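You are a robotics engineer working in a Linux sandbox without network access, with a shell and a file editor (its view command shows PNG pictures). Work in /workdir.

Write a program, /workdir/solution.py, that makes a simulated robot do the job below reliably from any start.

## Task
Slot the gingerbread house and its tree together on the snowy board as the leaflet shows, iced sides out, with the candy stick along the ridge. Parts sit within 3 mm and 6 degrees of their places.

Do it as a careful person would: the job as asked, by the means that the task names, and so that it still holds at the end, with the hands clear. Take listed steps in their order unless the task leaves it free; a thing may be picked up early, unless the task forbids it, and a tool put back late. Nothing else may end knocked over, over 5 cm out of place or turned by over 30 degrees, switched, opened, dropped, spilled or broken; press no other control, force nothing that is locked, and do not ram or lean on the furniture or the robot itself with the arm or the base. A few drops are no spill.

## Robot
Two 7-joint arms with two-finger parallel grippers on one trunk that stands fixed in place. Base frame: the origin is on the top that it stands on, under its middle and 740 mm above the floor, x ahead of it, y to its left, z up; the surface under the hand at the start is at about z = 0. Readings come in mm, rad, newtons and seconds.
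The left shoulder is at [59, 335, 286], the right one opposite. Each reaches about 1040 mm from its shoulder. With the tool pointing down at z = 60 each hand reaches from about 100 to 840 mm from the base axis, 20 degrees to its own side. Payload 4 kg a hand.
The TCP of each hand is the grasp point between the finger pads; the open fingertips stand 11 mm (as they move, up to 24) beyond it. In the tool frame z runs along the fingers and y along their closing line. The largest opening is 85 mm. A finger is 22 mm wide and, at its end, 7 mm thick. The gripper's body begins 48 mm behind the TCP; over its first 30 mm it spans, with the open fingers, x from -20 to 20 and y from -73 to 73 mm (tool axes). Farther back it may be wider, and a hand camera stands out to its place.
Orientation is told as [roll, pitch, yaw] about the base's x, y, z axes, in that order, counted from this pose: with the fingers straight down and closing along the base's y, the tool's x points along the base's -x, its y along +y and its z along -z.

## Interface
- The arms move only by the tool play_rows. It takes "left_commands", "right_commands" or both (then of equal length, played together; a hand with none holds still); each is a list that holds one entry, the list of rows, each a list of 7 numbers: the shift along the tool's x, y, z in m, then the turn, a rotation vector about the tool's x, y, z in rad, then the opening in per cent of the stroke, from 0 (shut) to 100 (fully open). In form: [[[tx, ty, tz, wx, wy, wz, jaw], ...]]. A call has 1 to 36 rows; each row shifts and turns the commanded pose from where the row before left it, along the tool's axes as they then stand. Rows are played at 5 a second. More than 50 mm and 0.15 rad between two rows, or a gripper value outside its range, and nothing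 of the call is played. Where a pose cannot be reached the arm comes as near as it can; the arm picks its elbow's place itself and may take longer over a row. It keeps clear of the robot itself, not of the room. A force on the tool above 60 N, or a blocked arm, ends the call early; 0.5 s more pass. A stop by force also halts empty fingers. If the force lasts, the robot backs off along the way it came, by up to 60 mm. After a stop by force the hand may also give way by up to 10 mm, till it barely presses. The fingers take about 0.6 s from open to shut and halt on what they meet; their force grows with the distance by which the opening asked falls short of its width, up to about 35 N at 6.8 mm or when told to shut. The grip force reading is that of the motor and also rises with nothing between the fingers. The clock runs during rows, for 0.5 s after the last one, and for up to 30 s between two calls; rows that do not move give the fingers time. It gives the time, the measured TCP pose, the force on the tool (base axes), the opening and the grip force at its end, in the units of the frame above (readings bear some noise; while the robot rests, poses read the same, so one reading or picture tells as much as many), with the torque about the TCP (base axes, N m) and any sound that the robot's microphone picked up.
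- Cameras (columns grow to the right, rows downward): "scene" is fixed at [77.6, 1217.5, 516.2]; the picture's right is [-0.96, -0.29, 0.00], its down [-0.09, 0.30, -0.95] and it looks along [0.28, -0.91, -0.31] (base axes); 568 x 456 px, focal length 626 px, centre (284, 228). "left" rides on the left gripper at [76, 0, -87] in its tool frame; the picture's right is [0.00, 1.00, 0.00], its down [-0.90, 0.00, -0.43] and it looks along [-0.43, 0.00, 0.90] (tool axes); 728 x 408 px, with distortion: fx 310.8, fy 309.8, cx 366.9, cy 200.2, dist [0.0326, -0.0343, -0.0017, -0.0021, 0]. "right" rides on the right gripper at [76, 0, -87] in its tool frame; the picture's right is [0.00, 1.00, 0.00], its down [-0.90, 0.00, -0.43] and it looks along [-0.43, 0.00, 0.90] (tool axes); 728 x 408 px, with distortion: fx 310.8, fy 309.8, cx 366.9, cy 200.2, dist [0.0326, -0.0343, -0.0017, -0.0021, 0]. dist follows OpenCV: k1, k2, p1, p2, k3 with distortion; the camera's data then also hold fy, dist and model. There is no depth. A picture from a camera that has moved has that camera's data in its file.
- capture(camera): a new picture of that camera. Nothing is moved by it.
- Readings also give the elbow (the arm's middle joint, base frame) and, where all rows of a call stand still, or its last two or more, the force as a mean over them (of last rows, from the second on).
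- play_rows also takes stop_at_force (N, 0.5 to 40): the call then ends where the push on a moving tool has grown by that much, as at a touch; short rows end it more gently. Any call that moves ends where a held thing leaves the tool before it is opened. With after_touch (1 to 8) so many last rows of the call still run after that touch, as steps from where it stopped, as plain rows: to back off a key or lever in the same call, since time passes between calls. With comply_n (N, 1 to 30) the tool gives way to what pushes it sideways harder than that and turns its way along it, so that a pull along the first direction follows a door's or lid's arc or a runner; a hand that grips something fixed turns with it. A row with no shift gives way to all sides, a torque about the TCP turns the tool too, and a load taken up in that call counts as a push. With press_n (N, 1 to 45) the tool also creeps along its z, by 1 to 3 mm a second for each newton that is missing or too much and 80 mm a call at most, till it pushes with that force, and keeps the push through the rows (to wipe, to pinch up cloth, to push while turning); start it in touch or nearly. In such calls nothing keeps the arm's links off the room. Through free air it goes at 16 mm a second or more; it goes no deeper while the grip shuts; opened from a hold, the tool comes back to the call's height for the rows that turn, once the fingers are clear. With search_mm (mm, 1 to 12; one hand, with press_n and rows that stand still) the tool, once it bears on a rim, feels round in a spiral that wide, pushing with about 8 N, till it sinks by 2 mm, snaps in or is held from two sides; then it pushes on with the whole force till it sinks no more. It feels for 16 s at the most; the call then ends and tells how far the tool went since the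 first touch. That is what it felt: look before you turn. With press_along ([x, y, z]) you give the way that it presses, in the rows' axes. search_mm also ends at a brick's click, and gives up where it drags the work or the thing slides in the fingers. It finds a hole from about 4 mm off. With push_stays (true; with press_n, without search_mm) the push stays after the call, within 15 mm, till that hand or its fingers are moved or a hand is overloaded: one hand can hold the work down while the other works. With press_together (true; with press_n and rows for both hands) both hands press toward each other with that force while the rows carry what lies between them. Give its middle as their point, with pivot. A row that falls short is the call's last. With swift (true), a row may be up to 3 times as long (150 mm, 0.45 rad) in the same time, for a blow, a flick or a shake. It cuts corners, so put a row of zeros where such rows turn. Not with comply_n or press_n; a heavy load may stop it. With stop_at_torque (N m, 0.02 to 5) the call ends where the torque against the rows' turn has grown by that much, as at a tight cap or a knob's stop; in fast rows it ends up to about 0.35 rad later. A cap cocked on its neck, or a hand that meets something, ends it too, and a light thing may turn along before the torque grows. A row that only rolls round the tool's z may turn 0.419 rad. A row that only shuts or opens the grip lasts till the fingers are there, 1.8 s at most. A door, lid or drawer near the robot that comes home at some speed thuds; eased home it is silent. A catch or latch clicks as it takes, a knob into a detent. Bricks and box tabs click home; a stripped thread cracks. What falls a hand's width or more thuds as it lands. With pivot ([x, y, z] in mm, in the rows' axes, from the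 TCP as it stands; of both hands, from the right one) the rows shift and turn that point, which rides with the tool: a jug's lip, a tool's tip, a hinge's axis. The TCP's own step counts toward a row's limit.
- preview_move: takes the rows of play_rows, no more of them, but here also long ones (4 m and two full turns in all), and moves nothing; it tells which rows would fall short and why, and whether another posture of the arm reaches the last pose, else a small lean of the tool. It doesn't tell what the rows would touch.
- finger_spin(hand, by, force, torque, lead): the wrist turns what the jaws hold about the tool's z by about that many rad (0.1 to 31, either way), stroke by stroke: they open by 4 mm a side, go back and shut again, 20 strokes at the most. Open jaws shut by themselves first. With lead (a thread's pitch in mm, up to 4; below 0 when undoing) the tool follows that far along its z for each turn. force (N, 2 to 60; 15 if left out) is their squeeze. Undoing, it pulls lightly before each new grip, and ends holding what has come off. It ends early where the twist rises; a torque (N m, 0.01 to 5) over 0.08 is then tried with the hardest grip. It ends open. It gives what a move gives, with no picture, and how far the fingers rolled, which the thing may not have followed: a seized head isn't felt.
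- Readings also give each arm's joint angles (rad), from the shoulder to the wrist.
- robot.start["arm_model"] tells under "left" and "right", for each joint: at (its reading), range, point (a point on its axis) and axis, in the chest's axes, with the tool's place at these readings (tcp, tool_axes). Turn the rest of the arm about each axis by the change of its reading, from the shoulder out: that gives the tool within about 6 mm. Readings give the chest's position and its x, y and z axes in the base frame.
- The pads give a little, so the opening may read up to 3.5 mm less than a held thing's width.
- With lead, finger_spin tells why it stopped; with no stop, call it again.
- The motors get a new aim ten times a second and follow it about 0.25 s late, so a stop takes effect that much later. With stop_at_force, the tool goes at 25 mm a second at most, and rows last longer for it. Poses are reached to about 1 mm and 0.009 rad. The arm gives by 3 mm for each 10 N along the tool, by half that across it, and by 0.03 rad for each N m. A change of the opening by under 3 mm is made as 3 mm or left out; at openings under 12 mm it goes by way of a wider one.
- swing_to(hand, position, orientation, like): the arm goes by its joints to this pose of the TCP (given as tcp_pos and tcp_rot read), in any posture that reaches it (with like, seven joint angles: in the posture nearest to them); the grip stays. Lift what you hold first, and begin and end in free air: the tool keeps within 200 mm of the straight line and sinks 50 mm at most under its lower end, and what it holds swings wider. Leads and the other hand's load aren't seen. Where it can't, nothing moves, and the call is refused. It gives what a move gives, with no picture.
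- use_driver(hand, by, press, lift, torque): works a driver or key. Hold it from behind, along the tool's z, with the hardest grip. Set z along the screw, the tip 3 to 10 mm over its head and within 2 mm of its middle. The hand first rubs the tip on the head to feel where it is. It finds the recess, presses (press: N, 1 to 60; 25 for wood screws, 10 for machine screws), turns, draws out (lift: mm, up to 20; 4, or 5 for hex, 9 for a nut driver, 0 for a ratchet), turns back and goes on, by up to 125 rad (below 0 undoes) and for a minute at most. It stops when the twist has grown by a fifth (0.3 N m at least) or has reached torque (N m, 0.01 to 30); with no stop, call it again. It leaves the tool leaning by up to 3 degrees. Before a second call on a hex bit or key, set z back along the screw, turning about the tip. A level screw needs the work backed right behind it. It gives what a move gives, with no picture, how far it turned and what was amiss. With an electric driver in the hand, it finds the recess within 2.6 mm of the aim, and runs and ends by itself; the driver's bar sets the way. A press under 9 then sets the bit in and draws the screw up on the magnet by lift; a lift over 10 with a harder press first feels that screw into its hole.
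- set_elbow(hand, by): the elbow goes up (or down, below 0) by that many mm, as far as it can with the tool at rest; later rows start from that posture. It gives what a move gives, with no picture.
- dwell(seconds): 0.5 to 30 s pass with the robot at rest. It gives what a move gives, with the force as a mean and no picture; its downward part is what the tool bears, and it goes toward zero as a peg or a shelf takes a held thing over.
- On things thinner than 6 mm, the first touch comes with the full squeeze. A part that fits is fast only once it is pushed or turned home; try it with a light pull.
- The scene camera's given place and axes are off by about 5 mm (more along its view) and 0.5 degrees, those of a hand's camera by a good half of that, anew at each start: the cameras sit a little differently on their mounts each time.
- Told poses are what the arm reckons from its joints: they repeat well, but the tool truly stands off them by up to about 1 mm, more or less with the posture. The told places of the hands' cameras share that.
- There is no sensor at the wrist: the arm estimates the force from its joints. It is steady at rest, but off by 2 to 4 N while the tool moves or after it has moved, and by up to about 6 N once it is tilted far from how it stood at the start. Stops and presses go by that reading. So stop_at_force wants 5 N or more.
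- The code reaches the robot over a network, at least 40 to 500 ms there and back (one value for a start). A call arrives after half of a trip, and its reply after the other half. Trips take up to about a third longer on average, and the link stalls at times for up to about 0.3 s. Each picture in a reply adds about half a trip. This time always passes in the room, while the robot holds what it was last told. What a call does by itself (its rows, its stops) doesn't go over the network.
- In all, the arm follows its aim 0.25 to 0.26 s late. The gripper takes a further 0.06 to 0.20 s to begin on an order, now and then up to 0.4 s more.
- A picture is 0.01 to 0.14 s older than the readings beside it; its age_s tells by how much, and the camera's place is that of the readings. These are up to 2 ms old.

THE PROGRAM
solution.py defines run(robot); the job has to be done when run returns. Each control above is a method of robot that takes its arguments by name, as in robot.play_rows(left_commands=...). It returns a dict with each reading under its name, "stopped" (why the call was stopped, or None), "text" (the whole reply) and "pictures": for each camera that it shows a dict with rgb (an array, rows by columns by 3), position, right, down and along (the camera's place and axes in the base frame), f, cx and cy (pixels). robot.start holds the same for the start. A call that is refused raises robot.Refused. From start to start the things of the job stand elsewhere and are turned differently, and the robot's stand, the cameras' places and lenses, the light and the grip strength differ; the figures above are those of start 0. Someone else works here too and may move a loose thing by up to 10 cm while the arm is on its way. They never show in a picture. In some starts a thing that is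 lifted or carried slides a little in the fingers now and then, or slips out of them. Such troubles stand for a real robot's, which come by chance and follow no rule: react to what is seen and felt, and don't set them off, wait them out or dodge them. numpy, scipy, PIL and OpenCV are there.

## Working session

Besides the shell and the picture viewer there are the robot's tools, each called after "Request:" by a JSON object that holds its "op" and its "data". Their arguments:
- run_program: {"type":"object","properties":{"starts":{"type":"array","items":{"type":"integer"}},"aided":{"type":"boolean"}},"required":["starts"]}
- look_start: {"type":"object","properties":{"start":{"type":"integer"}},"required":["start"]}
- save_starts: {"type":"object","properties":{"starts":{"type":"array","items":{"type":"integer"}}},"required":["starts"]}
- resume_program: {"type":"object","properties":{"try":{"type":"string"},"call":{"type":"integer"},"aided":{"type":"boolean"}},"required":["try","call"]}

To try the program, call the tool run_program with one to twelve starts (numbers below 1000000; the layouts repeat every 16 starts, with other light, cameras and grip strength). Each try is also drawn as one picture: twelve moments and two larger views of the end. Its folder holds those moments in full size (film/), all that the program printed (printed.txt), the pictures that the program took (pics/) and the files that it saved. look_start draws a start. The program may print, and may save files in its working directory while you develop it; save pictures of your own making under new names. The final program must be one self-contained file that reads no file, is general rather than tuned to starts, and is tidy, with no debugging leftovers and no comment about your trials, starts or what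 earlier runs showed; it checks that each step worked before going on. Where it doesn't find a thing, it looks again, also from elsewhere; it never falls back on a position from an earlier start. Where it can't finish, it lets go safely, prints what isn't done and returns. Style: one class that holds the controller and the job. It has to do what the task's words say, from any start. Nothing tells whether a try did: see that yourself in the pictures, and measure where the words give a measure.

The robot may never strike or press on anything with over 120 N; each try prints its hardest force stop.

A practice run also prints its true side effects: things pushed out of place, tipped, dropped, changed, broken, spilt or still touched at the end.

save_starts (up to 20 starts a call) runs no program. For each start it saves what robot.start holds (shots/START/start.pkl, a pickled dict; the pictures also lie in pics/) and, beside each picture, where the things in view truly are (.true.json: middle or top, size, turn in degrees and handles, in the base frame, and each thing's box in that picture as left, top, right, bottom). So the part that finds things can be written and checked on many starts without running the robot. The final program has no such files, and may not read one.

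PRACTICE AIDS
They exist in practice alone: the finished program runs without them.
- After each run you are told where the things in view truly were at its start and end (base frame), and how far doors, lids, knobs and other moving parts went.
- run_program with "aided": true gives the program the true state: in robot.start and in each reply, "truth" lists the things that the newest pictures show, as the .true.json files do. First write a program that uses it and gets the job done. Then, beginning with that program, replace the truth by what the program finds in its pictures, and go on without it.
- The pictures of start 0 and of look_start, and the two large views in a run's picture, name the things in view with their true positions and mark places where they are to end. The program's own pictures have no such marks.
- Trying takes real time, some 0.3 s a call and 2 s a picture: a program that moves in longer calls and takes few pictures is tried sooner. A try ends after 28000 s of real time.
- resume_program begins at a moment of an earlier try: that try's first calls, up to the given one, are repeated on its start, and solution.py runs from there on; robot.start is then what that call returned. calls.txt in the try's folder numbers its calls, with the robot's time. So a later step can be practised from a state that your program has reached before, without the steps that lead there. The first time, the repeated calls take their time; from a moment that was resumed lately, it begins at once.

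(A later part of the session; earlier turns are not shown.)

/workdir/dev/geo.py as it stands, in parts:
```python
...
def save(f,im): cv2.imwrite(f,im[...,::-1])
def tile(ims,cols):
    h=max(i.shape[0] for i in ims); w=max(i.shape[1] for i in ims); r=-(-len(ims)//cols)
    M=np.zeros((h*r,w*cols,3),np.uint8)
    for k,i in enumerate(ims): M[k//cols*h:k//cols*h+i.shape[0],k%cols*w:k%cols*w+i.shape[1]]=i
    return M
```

View /workdir/runs/006_start5/film.png

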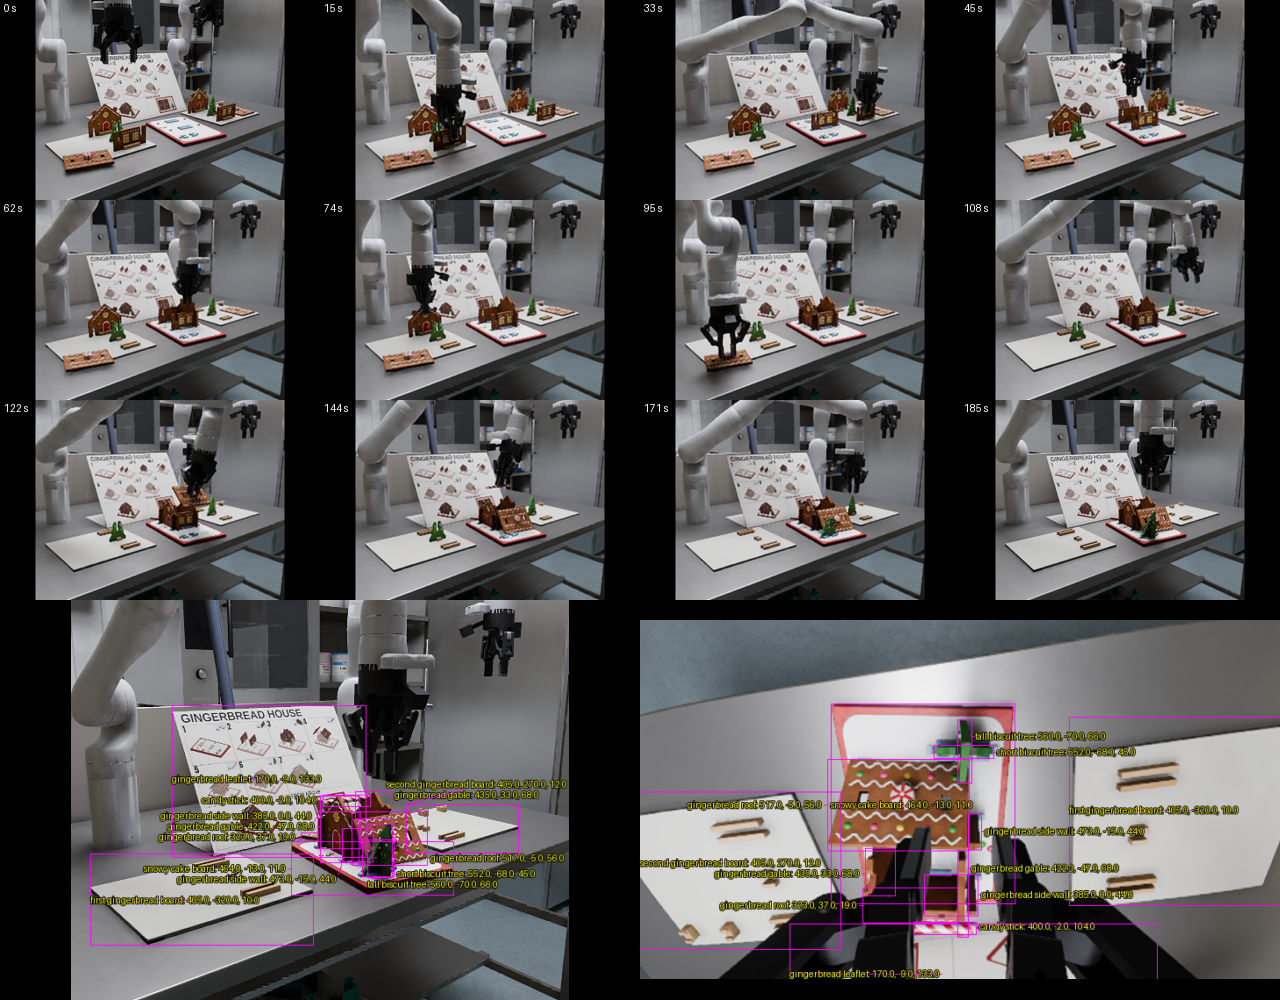

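```bash
cd /workdir; cat > /tmp/v1.py <<'E'
import sys; sys.path.insert(0,'dev')
from geo import *
L=pickle.load(open('runs/006_start5/log.pkl','rb'))
for i,l in enumerate(L): print(i,l['tag'],l['hand'],l['tool'][:3,3].round(0))
ids=[i for i,l in enumerate(L) if l['tag'] in('roof carried','roof near')]
save('/tmp/a.png',tile([L[i]['pic']['rgb'] for i in ids],2))
E
python3 /tmp/v1.py; for s in 1 3; do echo == $s; cut -c1-250 runs/006_start$s/printed.txt | sed 's/q\[[^]]*\]//' | grep -v " high \| low \|on board\|   board" | sed -n '7,75p'; done
```

```text
0 survey left [300. 200. 345.]
1 survey right [ 300. -200.  345.]
2 survey left [521. 199. 346.]
3 survey right [ 520. -200.  344.]
4 wall high right [ 484. -260.  170.]
5 wall low right [ 485. -260.  106.]
6 wall shut right [ 485. -260.   59.]
7 wall carried right [473. -15.  90.]
8 wall out right [473. -14. 139.]
9 wall high right [484. 210. 170.]
10 wall low right [484. 210. 106.]
11 wall shut right [484. 210.  59.]
12 wall carried right [384.  -1.  89.]
13 wall out right [383.  -1. 140.]
14 gable high right [331. 210. 171.]
15 gable low right [330. 210. 156.]
16 gable shut right [330. 210. 102.]
17 gable carried right [435.  32. 182.]
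18 gable out right [434.  32. 180.]
19 gable high right [ 329. -260.  170.]
20 gable low right [ 329. -259.  155.]
21 gable shut right [ 330. -260.  102.]
22 gable carried right [422. -47. 182.]
23 gable out right [422. -47. 183.]
24 roof high right [ 495. -404.  170.]
25 roof low right [ 495. -405.   84.]
26 roof shut right [ 494. -404.   40.]
27 roof carried right [334.   7. 163.]
28 roof near right [357.   3. 135.]
29 roof out right [333.   7. 190.]
30 roof high right [444. 289. 169.]
31 roof low right [444. 320.  84.]
32 roof shut right [444. 336.  43.]
33 roof carried right [521. -21. 169.]
34 roof near right [497. -18. 141.]
35 roof out right [507. -19. 204.]
36 candy high right [325. 292. 171.]
37 candy low right [325. 323.  85.]
38 candy shut right [324. 338.  47.]
39 candy carried right [429.  -1. 184.]
40 candy near right [430.  -1. 166.]
41 candy out right [432.  17. 219.]
42 short tree high right [ 410. -261.  170.]
43 short tree low right [ 410. -260.  110.]
44 short tree shut right [ 410. -260.   63.]
45 short tree carried right [545. -66.  93.]
46 short tree out right [544. -66. 142.]
47 tall tree high right [410. 210. 169.]
48 tall tree low right [410. 210. 132.]
49 tall tree shut right [410. 210.  98.]
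50 tall tree carried right [544. -66. 182.]
51 tall tree out right [544. -66. 204.]
== 1
PLAN wall ('right', 0, np.float64(3.3), [0.0, 0.0, 52.0, 0.0, -0.0, 3.14]) 0.1
15.1 down right [664.7, -126.3, 58.9]  f[0.9, 1.3, -1.2] o30.4  []
16.4 shut right [664.7, -126.4, 59.6]  f[0.8, 1.4, -0.7] o6.4  []
    near: gingerbread side wall in tool [-0.7 -0.2 21.6] in board [ 133.5 -200.5   38. ] yaw 109 tilt 0
19.2 carried right [462.5, -4.5, 89.1]  f[2.9, -0.9, -0.9] o6.4  []
    near: gingerbread side wall in tool [-0.7  0.2 21.1] in board [ 8.9 -0.1 68. ] yaw 90 tilt 0
22.4 in right [463.7, -3.7, 65.3]  f[0.6, -0.8, 4.6] o6.4  []
    left -0.3
24.9 out right [463.4, -4.3, 137.5]  f[1.8, 1.1, -0.5] o30.0  []
PLAN wall ('right', 1, np.float64(7.1), [0.0, 0.0, 52.0, 0.0, -0.0, 3.14]) 0.06
32.2 down right [336.4, 209.5, 58.9]  f[2.7, 1.2, 0.5] o30.0  []
33.4 shut right [336.4, 209.5, 58.9]  f[2.6, 1.0, 0.8] o6.4  []
    near: gingerbread side wall in tool [-0.2 -0.6 20.9] in board [ -7.1 248.3  38. ] yaw 108 tilt 1
40.0 carried right [382.8, -46.1, 88.5]  f[2.0, 2.4, -1.5] o6.4  []
    near: gingerbread side wall in tool [-1.5  0.3 21.5] in board [-81.4   1.1  67. ] yaw -90 tilt 0
43.4 in right [383.0, -46.1, 64.4]  f[3.0, 0.4, 1.3] o6.4 stopped in row 10 (right hand): the force on the tool changed by as much as was asked; the commanded pose now lies on the row's line, as far along 
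    left -0.5
45.5 out right [382.8, -45.9, 139.9]  f[0.5, 1.9, -0.6] o30.0  []
PLAN gable ('right', 1, np.float64(3.9), [0.0, 0.0, 94.0, 0.0, -0.0, 0.0]) 0.11
52.7 down right [227.0, 99.4, 102.4]  f[-0.2, 1.9, -0.6] o30.0  []
54.1 shut right [226.9, 99.3, 102.5]  f[-0.2, 2.1, -0.6] o5.6  []
    near: gingerbread gable in tool [-0.5  0.8 40.5] in board [-155.   200.2   62. ] yaw 108 tilt 0
56.9 carried right [336.9, 45.0, 166.5]  f[-1.2, 0.8, -1.8] o0.0 stopped in row 9 (right hand): the held thing left the tool; the commanded pose is now the measured one []
t: 56.9
left_tcp_pos: [329.4, 560.1, 345.6]
left_tcp_rot: [-0.002, 0.0, 0.986]
left_ft_force: [1.2, 0.4, 0.2]
left_ft_torque: [0.14, 0.0, 0.0]
left_opening: 85.2
left_grip_force: 0.0
left_joint angles: [-0.447, 0.099, 0.298, 1.632, -0.031, 1.414, 2.906]
left_elbow: [97.1, 354.1, 703.9]
right_tcp_pos: [336.9, 45.0, 166.5]
right_tcp_rot: [0.002, -0.002, 3.129]
right_ft_force: [-1.2, 0.8, -1.8]
right_ft_torque: [-0.05, -0.16, 0.03]
right_opening: 0.0
right_grip_force: 19.0
right_joint angles: [1.019, 0.511, 0.129, 1.658, -0.077, 0.979, -0.874]
right_elbow: [173.0, -156.9, 652.1]
right joints allow a turn about the tool's z of: [3.142, -4.887]
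chest position: [0.2, 0.0, 285.7]
chest axes: [[1.0, 0.0, 0.0], [0.0, 1.0, 0.0], [0.0, 0.0, 1.0]]
stopped in row 9 (right hand): the held thing left the tool; the commanded pose is now the measured one
[{'name': 'snowy cake board', 'centre': [455.0, -9.0, 11.0], 'size': [260.0, 180.0, 22.0], 'yaw': 27.0, 'tilt': 0, 'foot_top_z': [0.0, 22.0]}, {'name': 'gingerbread side wall', 'centre': [464.0, -5.0, 44.0], 'size': [116.0, 7.0, 60.0], 'yaw': 117.0, 
PLAN gable ('right', 0, np.float64(6.2), [0.0, 0.0, 94.0, 0.0, -0.0, 0.0]) 0.05
70.5 down right [557.8, -239.0, 101.5]  f[2.4, 1.0, 0.0] o30.0  []
71.8 shut right [557.8, -239.0, 101.6]  f[2.4, 0.8, 0.1] o6.4  []
    near: gingerbread gable in tool [ 0.1 -0.1 39.6] in board [ -12.6 -251.7   62. ] yaw 109 tilt 0
76.3 carried right [441.6, -60.7, 182.0]  f[0.9, -0.3, 0.0] o6.0  []
    near: gingerbread gable in tool [ 1.6  0.5 40. ] in board [-37.  -39.5 142. ] yaw 0 tilt 0
82.0 in right [441.2, -61.3, 107.1]  f[0.1, 1.4, 1.9] o6.0 stopped in row 20 (right hand): the force on the tool changed by as much as was asked; the commanded pose now lies on the row's line, as far along
    left -0.5
84.0 out right [441.2, -61.3, 182.2]  f[0.0, 0.6, -2.6] o30.0  []
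PLAN roof ('right', 1, np.float64(10.2), [-6.16, 0.0, 34.36, 0.0, -0.35, 0.0]) 0.27
93.2 down right [218.1, 270.0, 42.7]  f[1.6, 1.7, -0.1] o46.0  []
95.1 shut right [218.3, 270.0, 43.0]  f[0.9, 1.0, -0.7] o19.2  []
    near: gingerbread roof in tool [ 3.7  0.9 25.3] in board [-86.7 360.7  18. ] yaw 108 tilt 0
99.0 carried right [340.1, -67.6, 168.5]  f[1.3, 1.4, -1.4] o18.8  []
    near: gingerbread roof in tool [ 3.9 -0.1 25.3] in board [-116.7   -0.   146. ] yaw -180 tilt 40
    near: gingerbread roof in tool [ 3.5 -0.  25.4] in board [-93.9   0.7 118. ] yaw -180 tilt 40
103.1 in right [370.2, -51.3, 127.9]  f[-2.5, 0.2, -1.2] o19.2 stopped in row 7 (right hand): the force on the tool changed by as much as was asked; the commanded pose now lies on the row's line, as far alo
    left 6.6
105.4 out right [354.5, -59.4, 200.2]  f[0.9, 2.3, -1.6] o46.0  []
PLAN roof ('right', 0, np.float64(9.1), [6.16, -0.0, 34.36, 0.0, 0.35, 3.14]) 0.04
114.6 down right [729.1, -242.0, 42.6]  f[2.2, -0.5, 0.8] o46.0  []
116.3 shut right [729.0, -241.9, 42.8]  f[1.6, -0.4, 0.7] o19.2  []
    near: gingerbread roof in tool [ 1.9 -0.3 25.7] in board [ 140.5 -338.7   18. ] yaw 109 tilt 0
120.2 carried right [503.9, 16.3, 169.9]  f[-0.6, 0.6, -1.2] o18.8  []
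== 3
PLAN wall ('left', 0, np.float64(4.0), [0.0, 0.0, 52.0, 0.0, -0.0, 0.0]) 0.1
24.7 down left [371.9, -172.7, 59.2]  f[-0.5, -1.2, 0.2] o30.0  []
25.9 shut left [371.9, -172.9, 59.6]  f[-0.5, -1.0, 0.2] o4.8  []
    near: gingerbread side wall in tool [ 0.7  0.6 21.6] in board [ 123.5 -195.9   38. ] yaw 107 tilt 0
28.3 carried left [490.8, 19.5, 88.9]  f[-0.2, -1.1, 1.1] o4.3  []
    near: gingerbread side wall in tool [-0.5  0.4 21.9] in board [ 9.4  0.7 67. ] yaw 90 tilt 0
31.0 in left [491.6, 19.4, 64.9]  f[-1.5, -0.8, 4.9] o4.3  []
    left -0.7
33.4 out left [491.8, 19.6, 137.8]  f[-0.5, 0.8, 0.5] o30.0  []
PLAN wall ('left', 1, np.float64(6.2), [0.0, 0.0, 52.0, 0.0, -0.0, 0.0]) 0.04
39.8 down left [704.2, 159.1, 59.4]  f[0.6, -1.8, 0.6] o30.0  []
41.1 shut left [704.3, 159.1, 59.9]  f[0.6, -1.6, 0.8] o5.3  []
    near: gingerbread side wall in tool [ 0.4  0.1 21.9] in board [-13.3 254.   38. ] yaw 107 tilt 0
46.8 carried left [447.4, 99.3, 89.9]  f[0.3, 0.2, 0.3] o5.3  []
    near: gingerbread side wall in tool [ 0.9 -0.4 21.9] in board [-81.4   0.2  68. ] yaw -90 tilt 0
49.7 in left [447.8, 98.6, 65.0]  f[0.1, -0.3, 3.3] o5.3  []
    left -0.9
52.1 out left [447.8, 99.8, 138.2]  f[-0.8, -0.5, -0.9] o30.0  []
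PLAN gable ('left', 1, np.float64(4.0), [0.0, 0.0, 94.0, 0.0, -0.0, 3.14]) 0.1
58.3 down left [593.6, 269.4, 101.6]  f[-0.1, -0.8, 1.2] o30.0  []
59.6 shut left [593.6, 269.3, 101.7]  f[0.0, -1.0, 1.2] o5.3  []
    near: gingerbread gable in tool [-0.6 -0.3 39.7] in board [-162.6  207.6   62. ] yaw 107 tilt 0
63.1 carried left [503.4, 78.9, 180.6]  f[-0.6, -0.7, -0.6] o5.3  []
    near: gingerbread gable in tool [-0.4  0.3 39.6] in board [-36.6  39.8 141. ] yaw 180 tilt 0
68.7 in left [504.3, 79.5, 107.2]  f[-0.4, -0.3, 1.2] o5.3 stopped in row 22 (left hand): the force on the tool changed by as much as was asked; the commanded pose now lies on the row's line, as far along a
    left -0.5
71.1 out left [504.1, 78.5, 182.8]  f[-0.5, -1.1, 0.6] o30.0  []
PLAN gable ('left', 0, np.float64(5.6), [0.0, 0.0, 94.0, 0.0, -0.0, 3.14]) 0.04
78.0 down left [262.2, -64.5, 101.6]  f[0.2, 0.3, 1.1] o30.0  []
79.3 shut left [262.2, -64.5, 101.8]  f[0.3, 0.3, 1.1] o5.3  []
    near: gingerbread gable in tool [ 0.4  0.9 39.8] in board [ -22.6 -240.6   62. ] yaw 107 tilt 0
83.4 carried left [434.3, 41.1, 182.0]  f[-0.1, -0.6, 0.3] o5.3  []
    near: gingerbread gable in tool [ 0.6 -0.6 45. ] in board [-35.4 -38.9 137. ] yaw 0 tilt 0
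88.3 in left [433.8, 41.9, 112.7]  f[-0.2, 0.2, 0.2] o5.3 stopped in row 20 (left hand): the force on the tool changed by as much as was asked; the commanded pose now lies on the row's line, as far along as 
    left 4.9
90.6 out left [434.0, 41.4, 188.0]  f[1.0, -0.1, 0.0] o30.0  []
PLAN roof ('left', 1, np.float64(7.5), [-6.16, 0.0, 34.36, 0.0, -0.35, 0.0]) 0.24
98.3 down left [777.4, 301.1, 41.6]  f[0.5, -1.4, 1.3] o46.1  []
99.6 shut left [777.2, 300.8, 41.7]  f[0.1, -1.0, 1.1] o17.3  []
    near: gingerbread roof in tool [ 1.9  0.1 24.5] in board [-108.8  389.7   18. ] yaw 135 tilt 0
103.3 carried left [426.4, 141.1, 168.9]  f[0.4, 0.1, 0.0] o13.7  []
    near: gingerbread roof in tool [ 2.4 -0.7 24.2] in board [-117.2    1.1  147. ] yaw 180 tilt 40
    near: gingerbread roof in tool [ 1.8 -0.7 24.4] in board [-9.39e+01  1.00e-01  1.18e+02] yaw 180 tilt 40
106.7 in left [441.7, 113.4, 132.3]  f[-1.4, -0.3, -1.6] o13.2 stopped in row 6 (left hand): the force on the tool changed by as much as was asked; the commanded pose now lies on the row's line, as far alon
    left 12.2
108.9 out left [432.8, 129.1, 205.1]  f[0.3, -0.3, 0.0] o46.1  []
PLAN roof ('left', 0, np.float64(8.8), [-6.16, 0.0, 34.36, 0.0, -0.35, 0.0]) 0.12
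119.9 down left [155.1, -148.6, 43.2]  f[-1.4, -0.4, 1.0] o46.1  []
121.7 shut left [155.1, -148.9, 43.3]  f[-1.5, -0.7, 0.9] o16.3  []
    near: gingerbread roof in tool [ 4.   0.4 25.5] in board [   3.  -379.9   18. ] yaw -69 tilt 0
125.3 carried left [513.4, -22.2, 169.9]  f[-0.9, 0.1, -1.4] o14.4  []
    near: gingerbread roof in tool [ 3.3 -0.8 26.6] in board [ 45.2  -0.2 146. ] yaw 0 tilt 40
    near: gingerbread roof in tool [ 3.7 -0.1 25.8] in board [ 21.9  -1.4 119. ] yaw 0 tilt 40
128.9 in left [497.8, 4.9, 133.2]  f[-0.3, -1.0, 0.1] o14.4 stopped in row 7 (left hand): the force on the tool changed by as much as was asked; the commanded pose now lies on the row's line, as far along 
    left 12.4
131.2 out left [505.9, -9.7, 205.3]  f[-0.6, 0.0, 0.5] o46.1  []
PLAN candy ('left', 0, np.float64(4.7), [0.0, 0.0, 20.5, 0.0, -0.0, 0.0]) 0.04
138.4 down left [686.3, 367.3, 44.6]  f[0.0, 0.1, -0.2] o28.1  []
139.7 shut left [686.2, 367.4, 44.7]  f[0.1, -0.3, 0.0] o9.6  []
    near: candy stick in tool [ 0.2 -0.6 19.7] in board [-206.3  336.2   25. ] yaw 197 tilt 90
143.7 carried left [469.3, 60.3, 182.5]  f[0.4, -0.9, 0.2] o9.6  []
    near: candy stick in tool [-0.5  0.1 19.5] in board [-36.2   0.  163. ] yaw 134 tilt 90
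    near: candy stick in tool [-0.  -0.3 20. ] in board [-35.4  -0.5 144. ] yaw 122 tilt 90
147.9 in left [468.9, 59.1, 147.0]  f[-1.1, -1.3, 4.8] o9.6  []
    left -0.6
150.3 out left [468.3, 59.4, 220.8]  f[-0.3, -1.5, 0.1] o28.3  []
PLAN short tree ('left', 0, np.float64(3.0), [0.0, 0.0, 56.0, 0.0, -0.0, 3.14]) 0.07
158.2 down left [317.4, -120.4, 63.9]  f[1.2, -0.4, 0.8] o28.3  []
159.5 shut left [317.4, -120.3, 63.7]  f[1.3, -0.4, 0.8] o5.5  []
```

View /tmp/a.png

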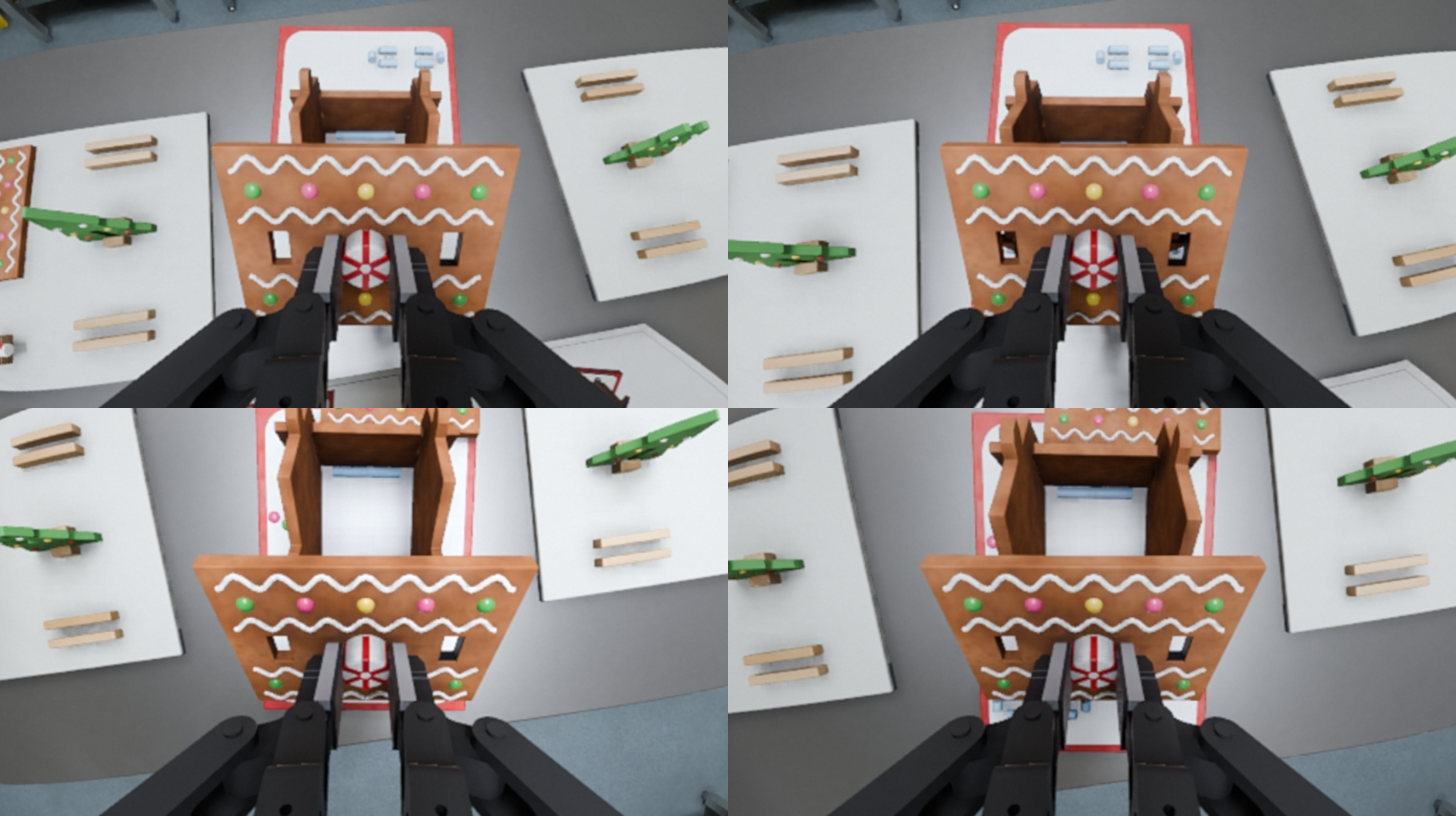

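```bash
cd /workdir; ls runs/006_start3 runs/006_start3/film; head -c 1500 runs/006_start3/calls.txt; grep -il "crack\|thud\|snap" -r runs/006_*/ --include=*.txt; cat > /tmp/v1.py <<'E'
import sys; sys.path.insert(0,'dev')
from geo import *
L=pickle.load(open('runs/006_start3/log.pkl','rb'))
ids=[i for i,l in enumerate(L) if l['tag'] in('roof shut','roof near','roof out')]
save('/tmp/a.png',tile([L[i]['pic']['rgb'] for i in ids],2))
E
python3 /tmp/v1.py; cut -c1-250 runs/006_start6/printed.txt | sed 's/q\[[^]]*\]//' | grep -v " high \| low \|on board\|   board" | sed -n '1,80p'
```

```text
runs/006_start3:
calls.txt
film
film.png
log.pkl
pics
printed.txt
solution.py

runs/006_start3/film:
00_0s.png
01_13s.png
02_31s.png
03_47s.png
04_58s.png
05_79s.png
06_94s.png
07_116s.png
08_129s.png
09_144s.png
10_171s.png
11_186s.png
1 7.9 s play_rows
2 10.3 s play_rows
3 10.4 s capture
4 10.7 s capture
5 13.2 s play_rows
6 13.4 s capture
7 13.6 s capture
8 16.3 s play_rows
9 19.6 s play_rows
10 19.7 s capture
11 21.6 s play_rows
12 21.8 s capture
13 24.7 s play_rows
14 25.9 s play_rows
15 26.1 s capture
16 28.3 s play_rows
17 28.4 s capture
18 31.0 s play_rows
19 33.4 s play_rows
20 33.5 s capture
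21 35.5 s play_rows
22 35.7 s capture
23 37.0 s play_rows
24 37.1 s capture
25 39.8 s play_rows
26 41.1 s play_rows
27 41.2 s capture
28 46.8 s play_rows
29 47.0 s capture
30 49.7 s play_rows
31 52.1 s play_rows
32 52.3 s capture
33 54.1 s play_rows
34 54.3 s capture
35 55.2 s play_rows
36 55.4 s capture
37 58.3 s play_rows
38 59.6 s play_rows
39 59.7 s capture
40 63.1 s play_rows
41 63.2 s capture
42 68.7 s play_rows
43 71.1 s play_rows
44 71.2 s capture
45 73.8 s play_rows
46 74.0 s capture
47 74.9 s play_rows
48 75.1 s capture
49 78.0 s play_rows
50 79.3 s play_rows
51 79.4 s capture
52 83.4 s play_rows
53 83.5 s capture
54 88.3 s play_rows
55 90.6 s play_rows
56 90.7 s capture
57 93.8 s play_rows
58 93.9 s capture
59 95.4 s play_rows
60 95.6 s capture
61 98.3 s play_rows
62 99.6 s play_rows
63 99.8 s capture
64 103.3 s play_rows
65 103.4 s capture
66 104.6 s play_rows
67 104.7 s capture
68 106.7 s play_rows
69 108.9 s play_rows
70 109.0 s capture
71 115.5 s play_rows
72 115.7 s capture
73 117.0 s play_rows
74 117.2 s capture
75 119.9 s play_rows
76 121.7 s play_rows
77 121.8 s capture
78 125.3 s play_rows
70.0 unwound left [430.1, 162.8, 276.5]  f[0.0, 0.0, 0.0] o85.2  []
10.1 unwound right [464.2, -282.8, 404.9]  f[-0.7, -1.0, -0.7] o85.2  []
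12.1 survey left [300.0, 199.6, 345.6]  f[3.1, 0.9, 0.6] o85.2  []
12.1 survey right [298.8, -199.9, 345.7]  f[0.8, -1.4, 0.0] o85.2  []
15.4 survey left [520.6, 200.0, 344.2]  f[2.5, 1.6, -0.6] o85.2  []
15.4 survey right [520.1, -200.4, 344.4]  f[0.2, -1.5, -0.6] o85.2  []
PLAN wall ('right', 0, np.float64(4.4), [0.0, 0.0, 52.0, 0.0, -0.0, 3.14]) 0.11
28.7 down right [668.3, -127.9, 59.7]  f[0.6, -0.1, 0.9] o30.4  []
30.2 shut right [668.2, -127.9, 60.0]  f[0.6, 0.0, 0.7] o6.4  []
    near: gingerbread side wall in tool [-0.5  0.5 22. ] in board [-232.7  -57.4   38. ] yaw 4 tilt 0
34.4 carried right [466.4, 16.5, 90.6]  f[-0.2, 0.4, -0.7] o6.4  []
    near: gingerbread side wall in tool [-1.4 -0.7 21.6] in board [ 8.6 -0.8 69. ] yaw -270 tilt 0
37.8 in right [466.7, 16.2, 69.5]  f[-0.1, 0.0, -0.7] o6.4 stopped in row 9 (right hand): the force on the tool changed by as much as was asked; the commanded pose now lies on the row's line, as far along as
    left 3.5
39.9 out right [467.4, 15.6, 145.5]  f[-1.0, 0.1, -0.9] o30.0  []
PLAN wall ('right', 1, np.float64(5.6), [0.0, 0.0, 52.0, 0.0, -0.0, 3.14]) 0.06
49.5 down right [336.1, 208.7, 59.6]  f[0.3, 0.0, 0.6] o30.0  []
51.0 shut right [336.1, 208.6, 59.5]  f[0.4, 0.1, 0.4] o6.4  []
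    near: gingerbread side wall in tool [ 0.3  0.3 21.5] in board [241.5 -27.1  38. ] yaw 4 tilt 0
55.8 carried right [526.6, -52.4, 89.7]  f[-0.7, -0.4, -0.7] o6.4  []
    near: gingerbread side wall in tool [ 0.6  0.  21.7] in board [-80.8   0.   68. ] yaw -90 tilt 0
59.6 in right [525.8, -51.8, 65.3]  f[-0.9, -0.6, 1.0] o6.4 stopped in row 10 (right hand): the force on the tool changed by as much as was asked; the commanded pose now lies on the row's line, as far alon
    left -0.2
62.1 out right [526.6, -52.8, 140.5]  f[-0.3, -0.2, -0.6] o30.0  []
PLAN gable ('right', 0, np.float64(4.4), [0.0, 0.0, 94.0, 0.0, -0.0, 0.0]) 0.1
71.5 down right [559.3, -239.1, 101.2]  f[0.0, 1.0, 0.5] o30.0  []
73.0 shut right [559.4, -239.1, 101.6]  f[0.3, 1.0, 0.9] o5.6  []
    near: gingerbread gable in tool [-0.4  0.3 39.6] in board [-242.9   98.6   62. ] yaw 4 tilt 0
76.6 carried right [528.8, 7.9, 180.2]  f[0.3, -1.1, -0.9] o5.6  []
    near: gingerbread gable in tool [-0.1 -0.1 38.2] in board [-36.8 -40.9 142. ] yaw 0 tilt 0
82.3 in right [528.6, 8.7, 107.0]  f[-0.5, -1.3, 2.8] o5.6  []
    left -0.6
84.8 out right [527.7, 7.4, 179.6]  f[-1.3, 0.3, 0.0] o30.0  []
PLAN gable ('right', 1, np.float64(6.8), [0.0, 0.0, 94.0, 0.0, -0.0, 0.0]) 0.05
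93.6 down right [226.2, 98.7, 101.8]  f[0.0, 0.0, 0.3] o30.0  []
95.1 shut right [226.2, 98.6, 101.4]  f[0.2, 0.3, 0.1] o5.6  []
    near: gingerbread gable in tool [-0.4 -0.  39.4] in board [230.6 128.1  62. ] yaw 4 tilt 0
101.9 carried right [468.0, -43.3, 181.4]  f[-0.8, -0.3, -1.5] o5.6  []
    near: gingerbread gable in tool [ 0.2  0.4 39.4] in board [-35.3  38.6 142. ] yaw -180 tilt 0
107.8 in right [467.6, -43.2, 106.7]  f[0.4, 0.5, 0.2] o5.6 stopped in row 20 (right hand): the force on the tool changed by as much as was asked; the commanded pose now lies on the row's line, as far along
    left -0.7
110.1 out right [467.1, -43.9, 182.2]  f[-1.2, -0.1, -0.7] o30.0  []
PLAN roof ('right', 0, np.float64(5.8), [0.0, 0.0, 33.0, 0.0, -0.0, 0.0]) 0.24
120.8 down right [199.7, 275.4, 41.3]  f[0.4, 0.1, 0.6] o46.0  []
122.4 shut right [199.7, 275.4, 41.4]  f[0.9, -0.1, 0.5] o20.0  []
    near: gingerbread roof in tool [ 0.7 -0.1 23.4] in board [381.3  31.6  18. ] yaw -252 tilt 0
127.5 carried right [433.0, 55.0, 163.2]  f[0.0, 0.7, 0.2] o19.2  []
    near: gingerbread roof in tool [ 2.   0.3 24.1] in board [ 44.6   1.  146. ] yaw 1 tilt 40
    near: gingerbread roof in tool [ 1.7  0.1 22.6] in board [ 21.9   0.8 119. ] yaw 1 tilt 40
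132.2 in right [454.7, 31.6, 127.1]  f[0.0, 0.7, -1.4] o19.2 stopped in row 6 (right hand): the force on the tool changed by as much as was asked; the commanded pose now lies on the row's line, as far along
    left 12.1
134.9 out right [432.9, 56.0, 191.6]  f[-0.3, -0.9, 0.2] o46.0  []
PLAN roof ('right', 1, np.float64(9.7), [-6.16, 0.0, 34.36, 0.0, -0.35, 0.0]) 0.05
146.8 down right [774.1, -210.0, 42.7]  f[0.6, -0.6, 0.1] o46.0  []
148.3 shut right [774.0, -209.5, 43.1]  f[0.7, -0.6, 0.2] o19.6  []
    near: gingerbread roof in tool [ 3.  -0.  25.6] in board [-367.7  -83.1   18. ] yaw -179 tilt 0
152.6 carried right [557.6, -88.3, 168.7]  f[1.3, -1.0, -0.6] o18.8  []
    near: gingerbread roof in tool [ 1.2 -0.3 25.6] in board [-118.4    0.9  145. ] yaw -180 tilt 40
    near: gingerbread roof in tool [ 2.  -0.2 25. ] in board [-95.    0.4 118. ] yaw -180 tilt 40
157.6 in right [538.9, -64.8, 132.0]  f[-0.4, -0.7, 0.8] o18.8 stopped in row 7 (right hand): the force on the tool changed by as much as was asked; the commanded pose now lies on the row's line, as far alo
    left 11.9
160.1 out right [549.6, -78.2, 204.9]  f[0.0, 0.0, -0.3] o45.6  []
PLAN candy ('right', 0, np.float64(7.5), [0.0, 0.0, 20.5, 0.0, -0.0, 3.14]) 0.09
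172.6 down right [125.6, 190.1, 46.1]  f[-0.9, -2.1, 0.6] o27.6  []
174.1 shut right [125.6, 190.7, 47.2]  f[-0.3, -2.4, 1.3] o10.0  []
    near: candy stick in tool [ 0.7  0.2 21.2] in board [364.9 143.9  26. ] yaw -256 tilt 90
178.4 carried right [497.2, -17.8, 183.4]  f[-0.4, 1.7, -0.5] o9.6  []
    near: candy stick in tool [ 0.6  0.6 21.4] in board [-36.1  -0.4 162. ] yaw -187 tilt 90
    near: candy stick in tool [ 0.2 -1.5 22.5] in board [-34.7  -0.3 143. ] yaw -187 tilt 90
183.1 in right [496.5, -18.1, 146.1]  f[-1.1, 0.9, 0.9] o9.6  []
    left -3.0
186.0 out right [496.6, -18.4, 219.9]  f[1.4, -0.1, -0.9] o27.6  []
PLAN short tree ('right', 0, np.float64(5.2), [0.0, 0.0, 56.0, 0.0, -0.0, 0.0]) 0.06
196.1 down right [615.6, -181.5, 63.1]  f[-0.3, -0.1, -0.4] o30.8  []
197.6 shut right [615.8, -181.5, 63.5]  f[-0.1, -0.1, -0.3] o6.4  []
    near: short biscuit tree in tool [ 0.4  0.2 23.5] in board [-237.3   18.1   40. ] yaw 4 tilt 0
203.5 carried right [446.5, 101.9, 93.8]  f[-1.3, -0.5, 0.1] o6.4  []
    near: short biscuit tree in tool [ 0.4  0.3 23.8] in board [ 87.9 -40.6  70. ] yaw -270 tilt 0
    near: gingerbread roof in tool [-43.8  36.2  37.6] in board [52.2  3.7 56. ] yaw 0 tilt 51
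207.2 in right [446.4, 101.4, 69.0]  f[-1.8, -1.9, 5.9] o6.4  []
```

View /tmp/a.png

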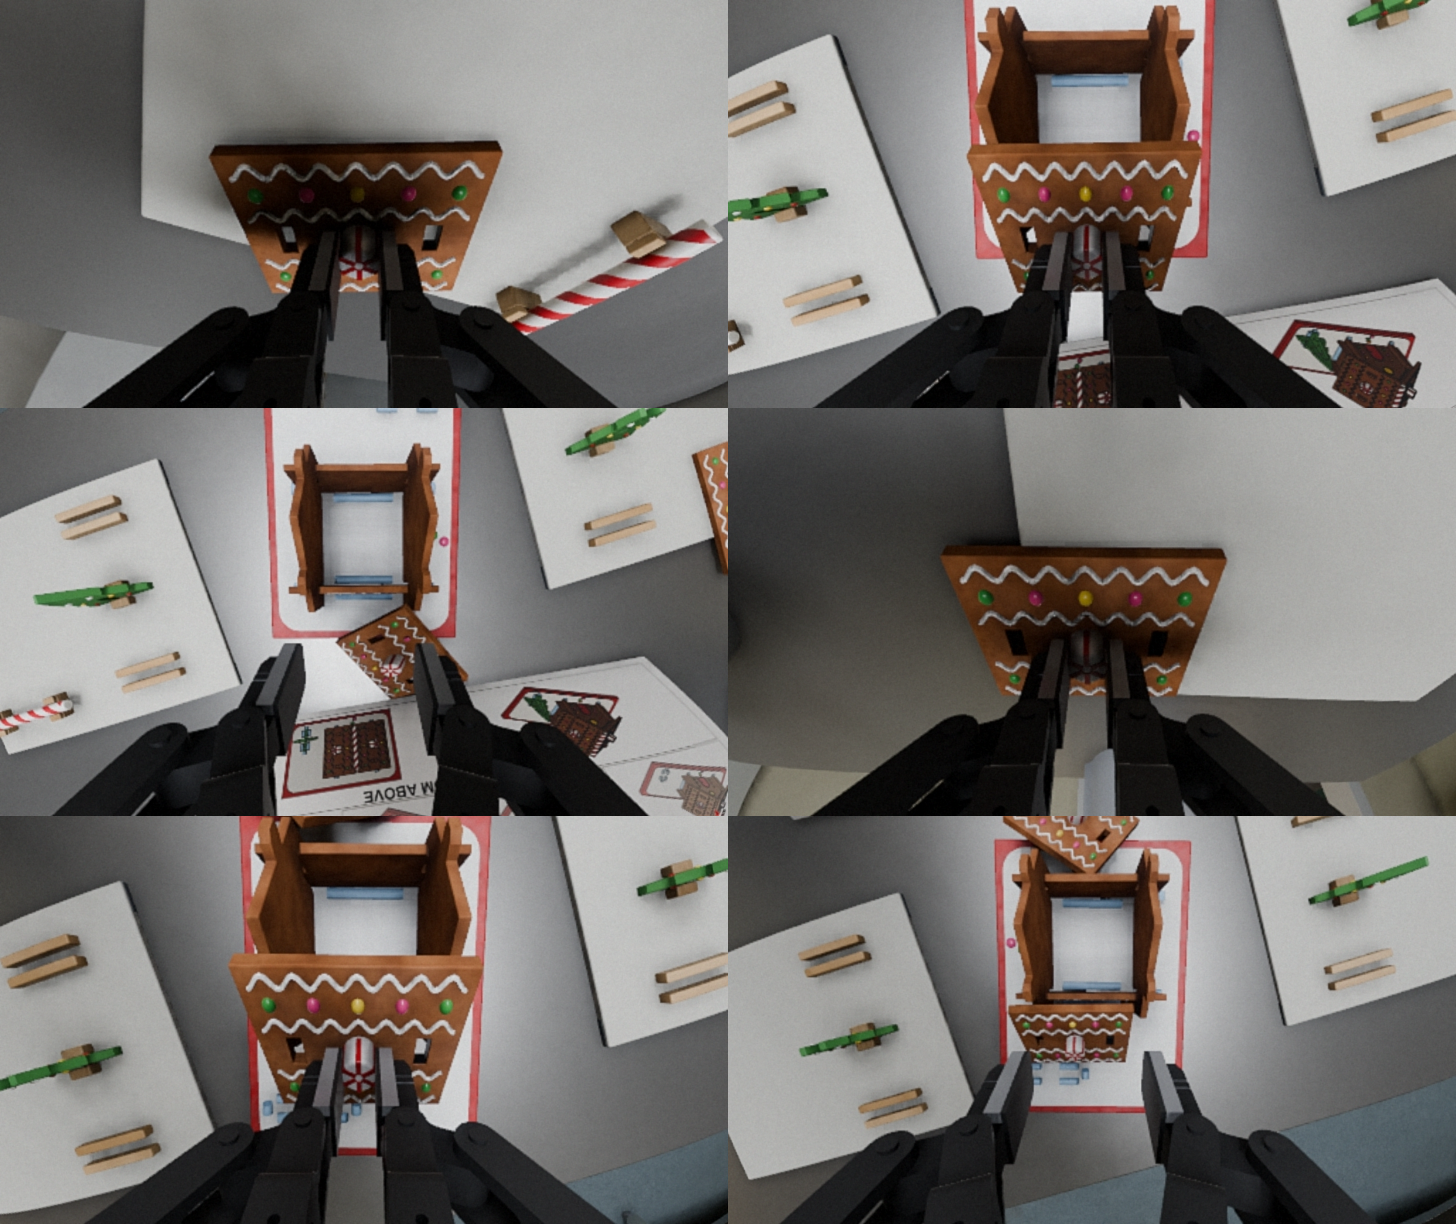

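```bash
cd /workdir; cat > /tmp/v1.py <<'E'
import sys; sys.path.insert(0,'dev')
from geo import *
for s in (1,3,5,6):
    L=pickle.load(open(f'runs/006_start{s}/log.pkl','rb'))
    seen=set()
    for i,l in enumerate(L):
        for t in l['truth']:
            k=(t['name'],tuple(t['size']))
            if k not in seen and 'board' not in k[0] and 'leaf' not in k[0]:
                seen.add(k); print(s,i,l['tag'],l['opening'],k)
L=pickle.load(open('runs/006_start1/log.pkl','rb'))
ids=[i for i,l in enumerate(L) if l['tag'] in('dropped',)]
print(ids)
ids=[ids[0]-2,ids[0],ids[1],ids[1]+22]
for i in ids: print([t for t in L[i]['truth'] if 'gable' in t['name']])
save('/tmp/a.png',tile([L[i]['pic']['rgb'] for i in ids],2))
E
python3 /tmp/v1.py; ls runs/006_start1/pics | grep scene
```

```text
1 0 survey 85.2 ('gingerbread side wall', (116.0, 7.0, 60.0))
1 0 survey 85.2 ('gingerbread gable', (126.0, 7.0, 109.0))
1 0 survey 85.2 ('gingerbread roof', (92.0, 124.0, 20.0))
1 0 survey 85.2 ('short biscuit tree', (60.0, 7.0, 64.0))
1 0 survey 85.2 ('tall biscuit tree', (60.0, 7.0, 86.0))
1 0 survey 85.2 ('candy stick', (10.0, 10.0, 110.0))
3 0 survey 85.2 ('gingerbread side wall', (116.0, 7.0, 60.0))
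3 0 survey 85.2 ('gingerbread gable', (126.0, 7.0, 109.0))
3 0 survey 85.2 ('gingerbread roof', (92.0, 124.0, 20.0))
3 0 survey 85.2 ('short biscuit tree', (60.0, 7.0, 64.0))
3 0 survey 85.2 ('tall biscuit tree', (60.0, 7.0, 86.0))
3 0 survey 85.2 ('candy stick', (10.0, 10.0, 110.0))
5 0 survey 85.2 ('gingerbread side wall', (116.0, 7.0, 60.0))
5 0 survey 85.2 ('gingerbread gable', (126.0, 7.0, 109.0))
5 0 survey 85.2 ('gingerbread roof', (92.0, 124.0, 20.0))
5 0 survey 85.2 ('short biscuit tree', (60.0, 7.0, 64.0))
5 0 survey 85.2 ('tall biscuit tree', (60.0, 7.0, 86.0))
5 0 survey 85.2 ('candy stick', (10.0, 10.0, 110.0))
6 0 survey 85.2 ('gingerbread side wall', (116.0, 7.0, 60.0))
6 0 survey 85.2 ('gingerbread gable', (126.0, 7.0, 109.0))
6 0 survey 85.2 ('gingerbread roof', (92.0, 124.0, 20.0))
6 0 survey 85.2 ('short biscuit tree', (60.0, 7.0, 64.0))
6 0 survey 85.2 ('tall biscuit tree', (60.0, 7.0, 86.0))
6 0 survey 85.2 ('candy stick', (10.0, 10.0, 110.0))
[18, 19]
[{'name': 'gingerbread gable', 'centre': [558.0, -239.0, 62.0], 'size': [126.0, 7.0, 109.0], 'yaw': 136.0, 'tilt': 0, 'foot_top_z': [8.0, 117.0]}, {'name': 'gingerbread gable', 'centre': [226.0, 99.0, 62.0], 'size': [126.0, 7.0, 109.0], 'yaw': 135.0, 'tilt': 0, 'foot_top_z': [8.0, 117.0]}]
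[{'name': 'gingerbread gable', 'centre': [558.0, -239.0, 62.0], 'size': [126.0, 7.0, 109.0], 'yaw': 136.0, 'tilt': 0, 'foot_top_z': [8.0, 117.0]}, {'name': 'gingerbread gable', 'centre': [260.0, 89.0, 64.0], 'size': [126.0, 7.0, 109.0], 'yaw': 135.0, 'tilt': 20, 'foot_top_z': [5.0, 122.0]}]
[{'name': 'gingerbread gable', 'centre': [558.0, -239.0, 62.0], 'size': [126.0, 7.0, 109.0], 'yaw': 136.0, 'tilt': 0, 'foot_top_z': [8.0, 117.0]}, {'name': 'gingerbread gable', 'centre': [260.0, 89.0, 64.0], 'size': [126.0, 7.0, 109.0], 'yaw': 135.0, 'tilt': 20, 'foot_top_z': [5.0, 122.0]}]
[{'name': 'gingerbread gable', 'centre': [441.0, -62.0, 68.0], 'size': [126.0, 7.0, 109.0], 'yaw': 27.0, 'tilt': 0, 'foot_top_z': [14.0, 122.0]}, {'name': 'gingerbread gable', 'centre': [260.0, 88.0, 64.0], 'size': [126.0, 7.0, 109.0], 'yaw': 135.0, 'tilt': 20, 'foot_top_z': [6.0, 122.0]}]
000_scene.json
000_scene.png
052_scene.json
052_scene.png
```

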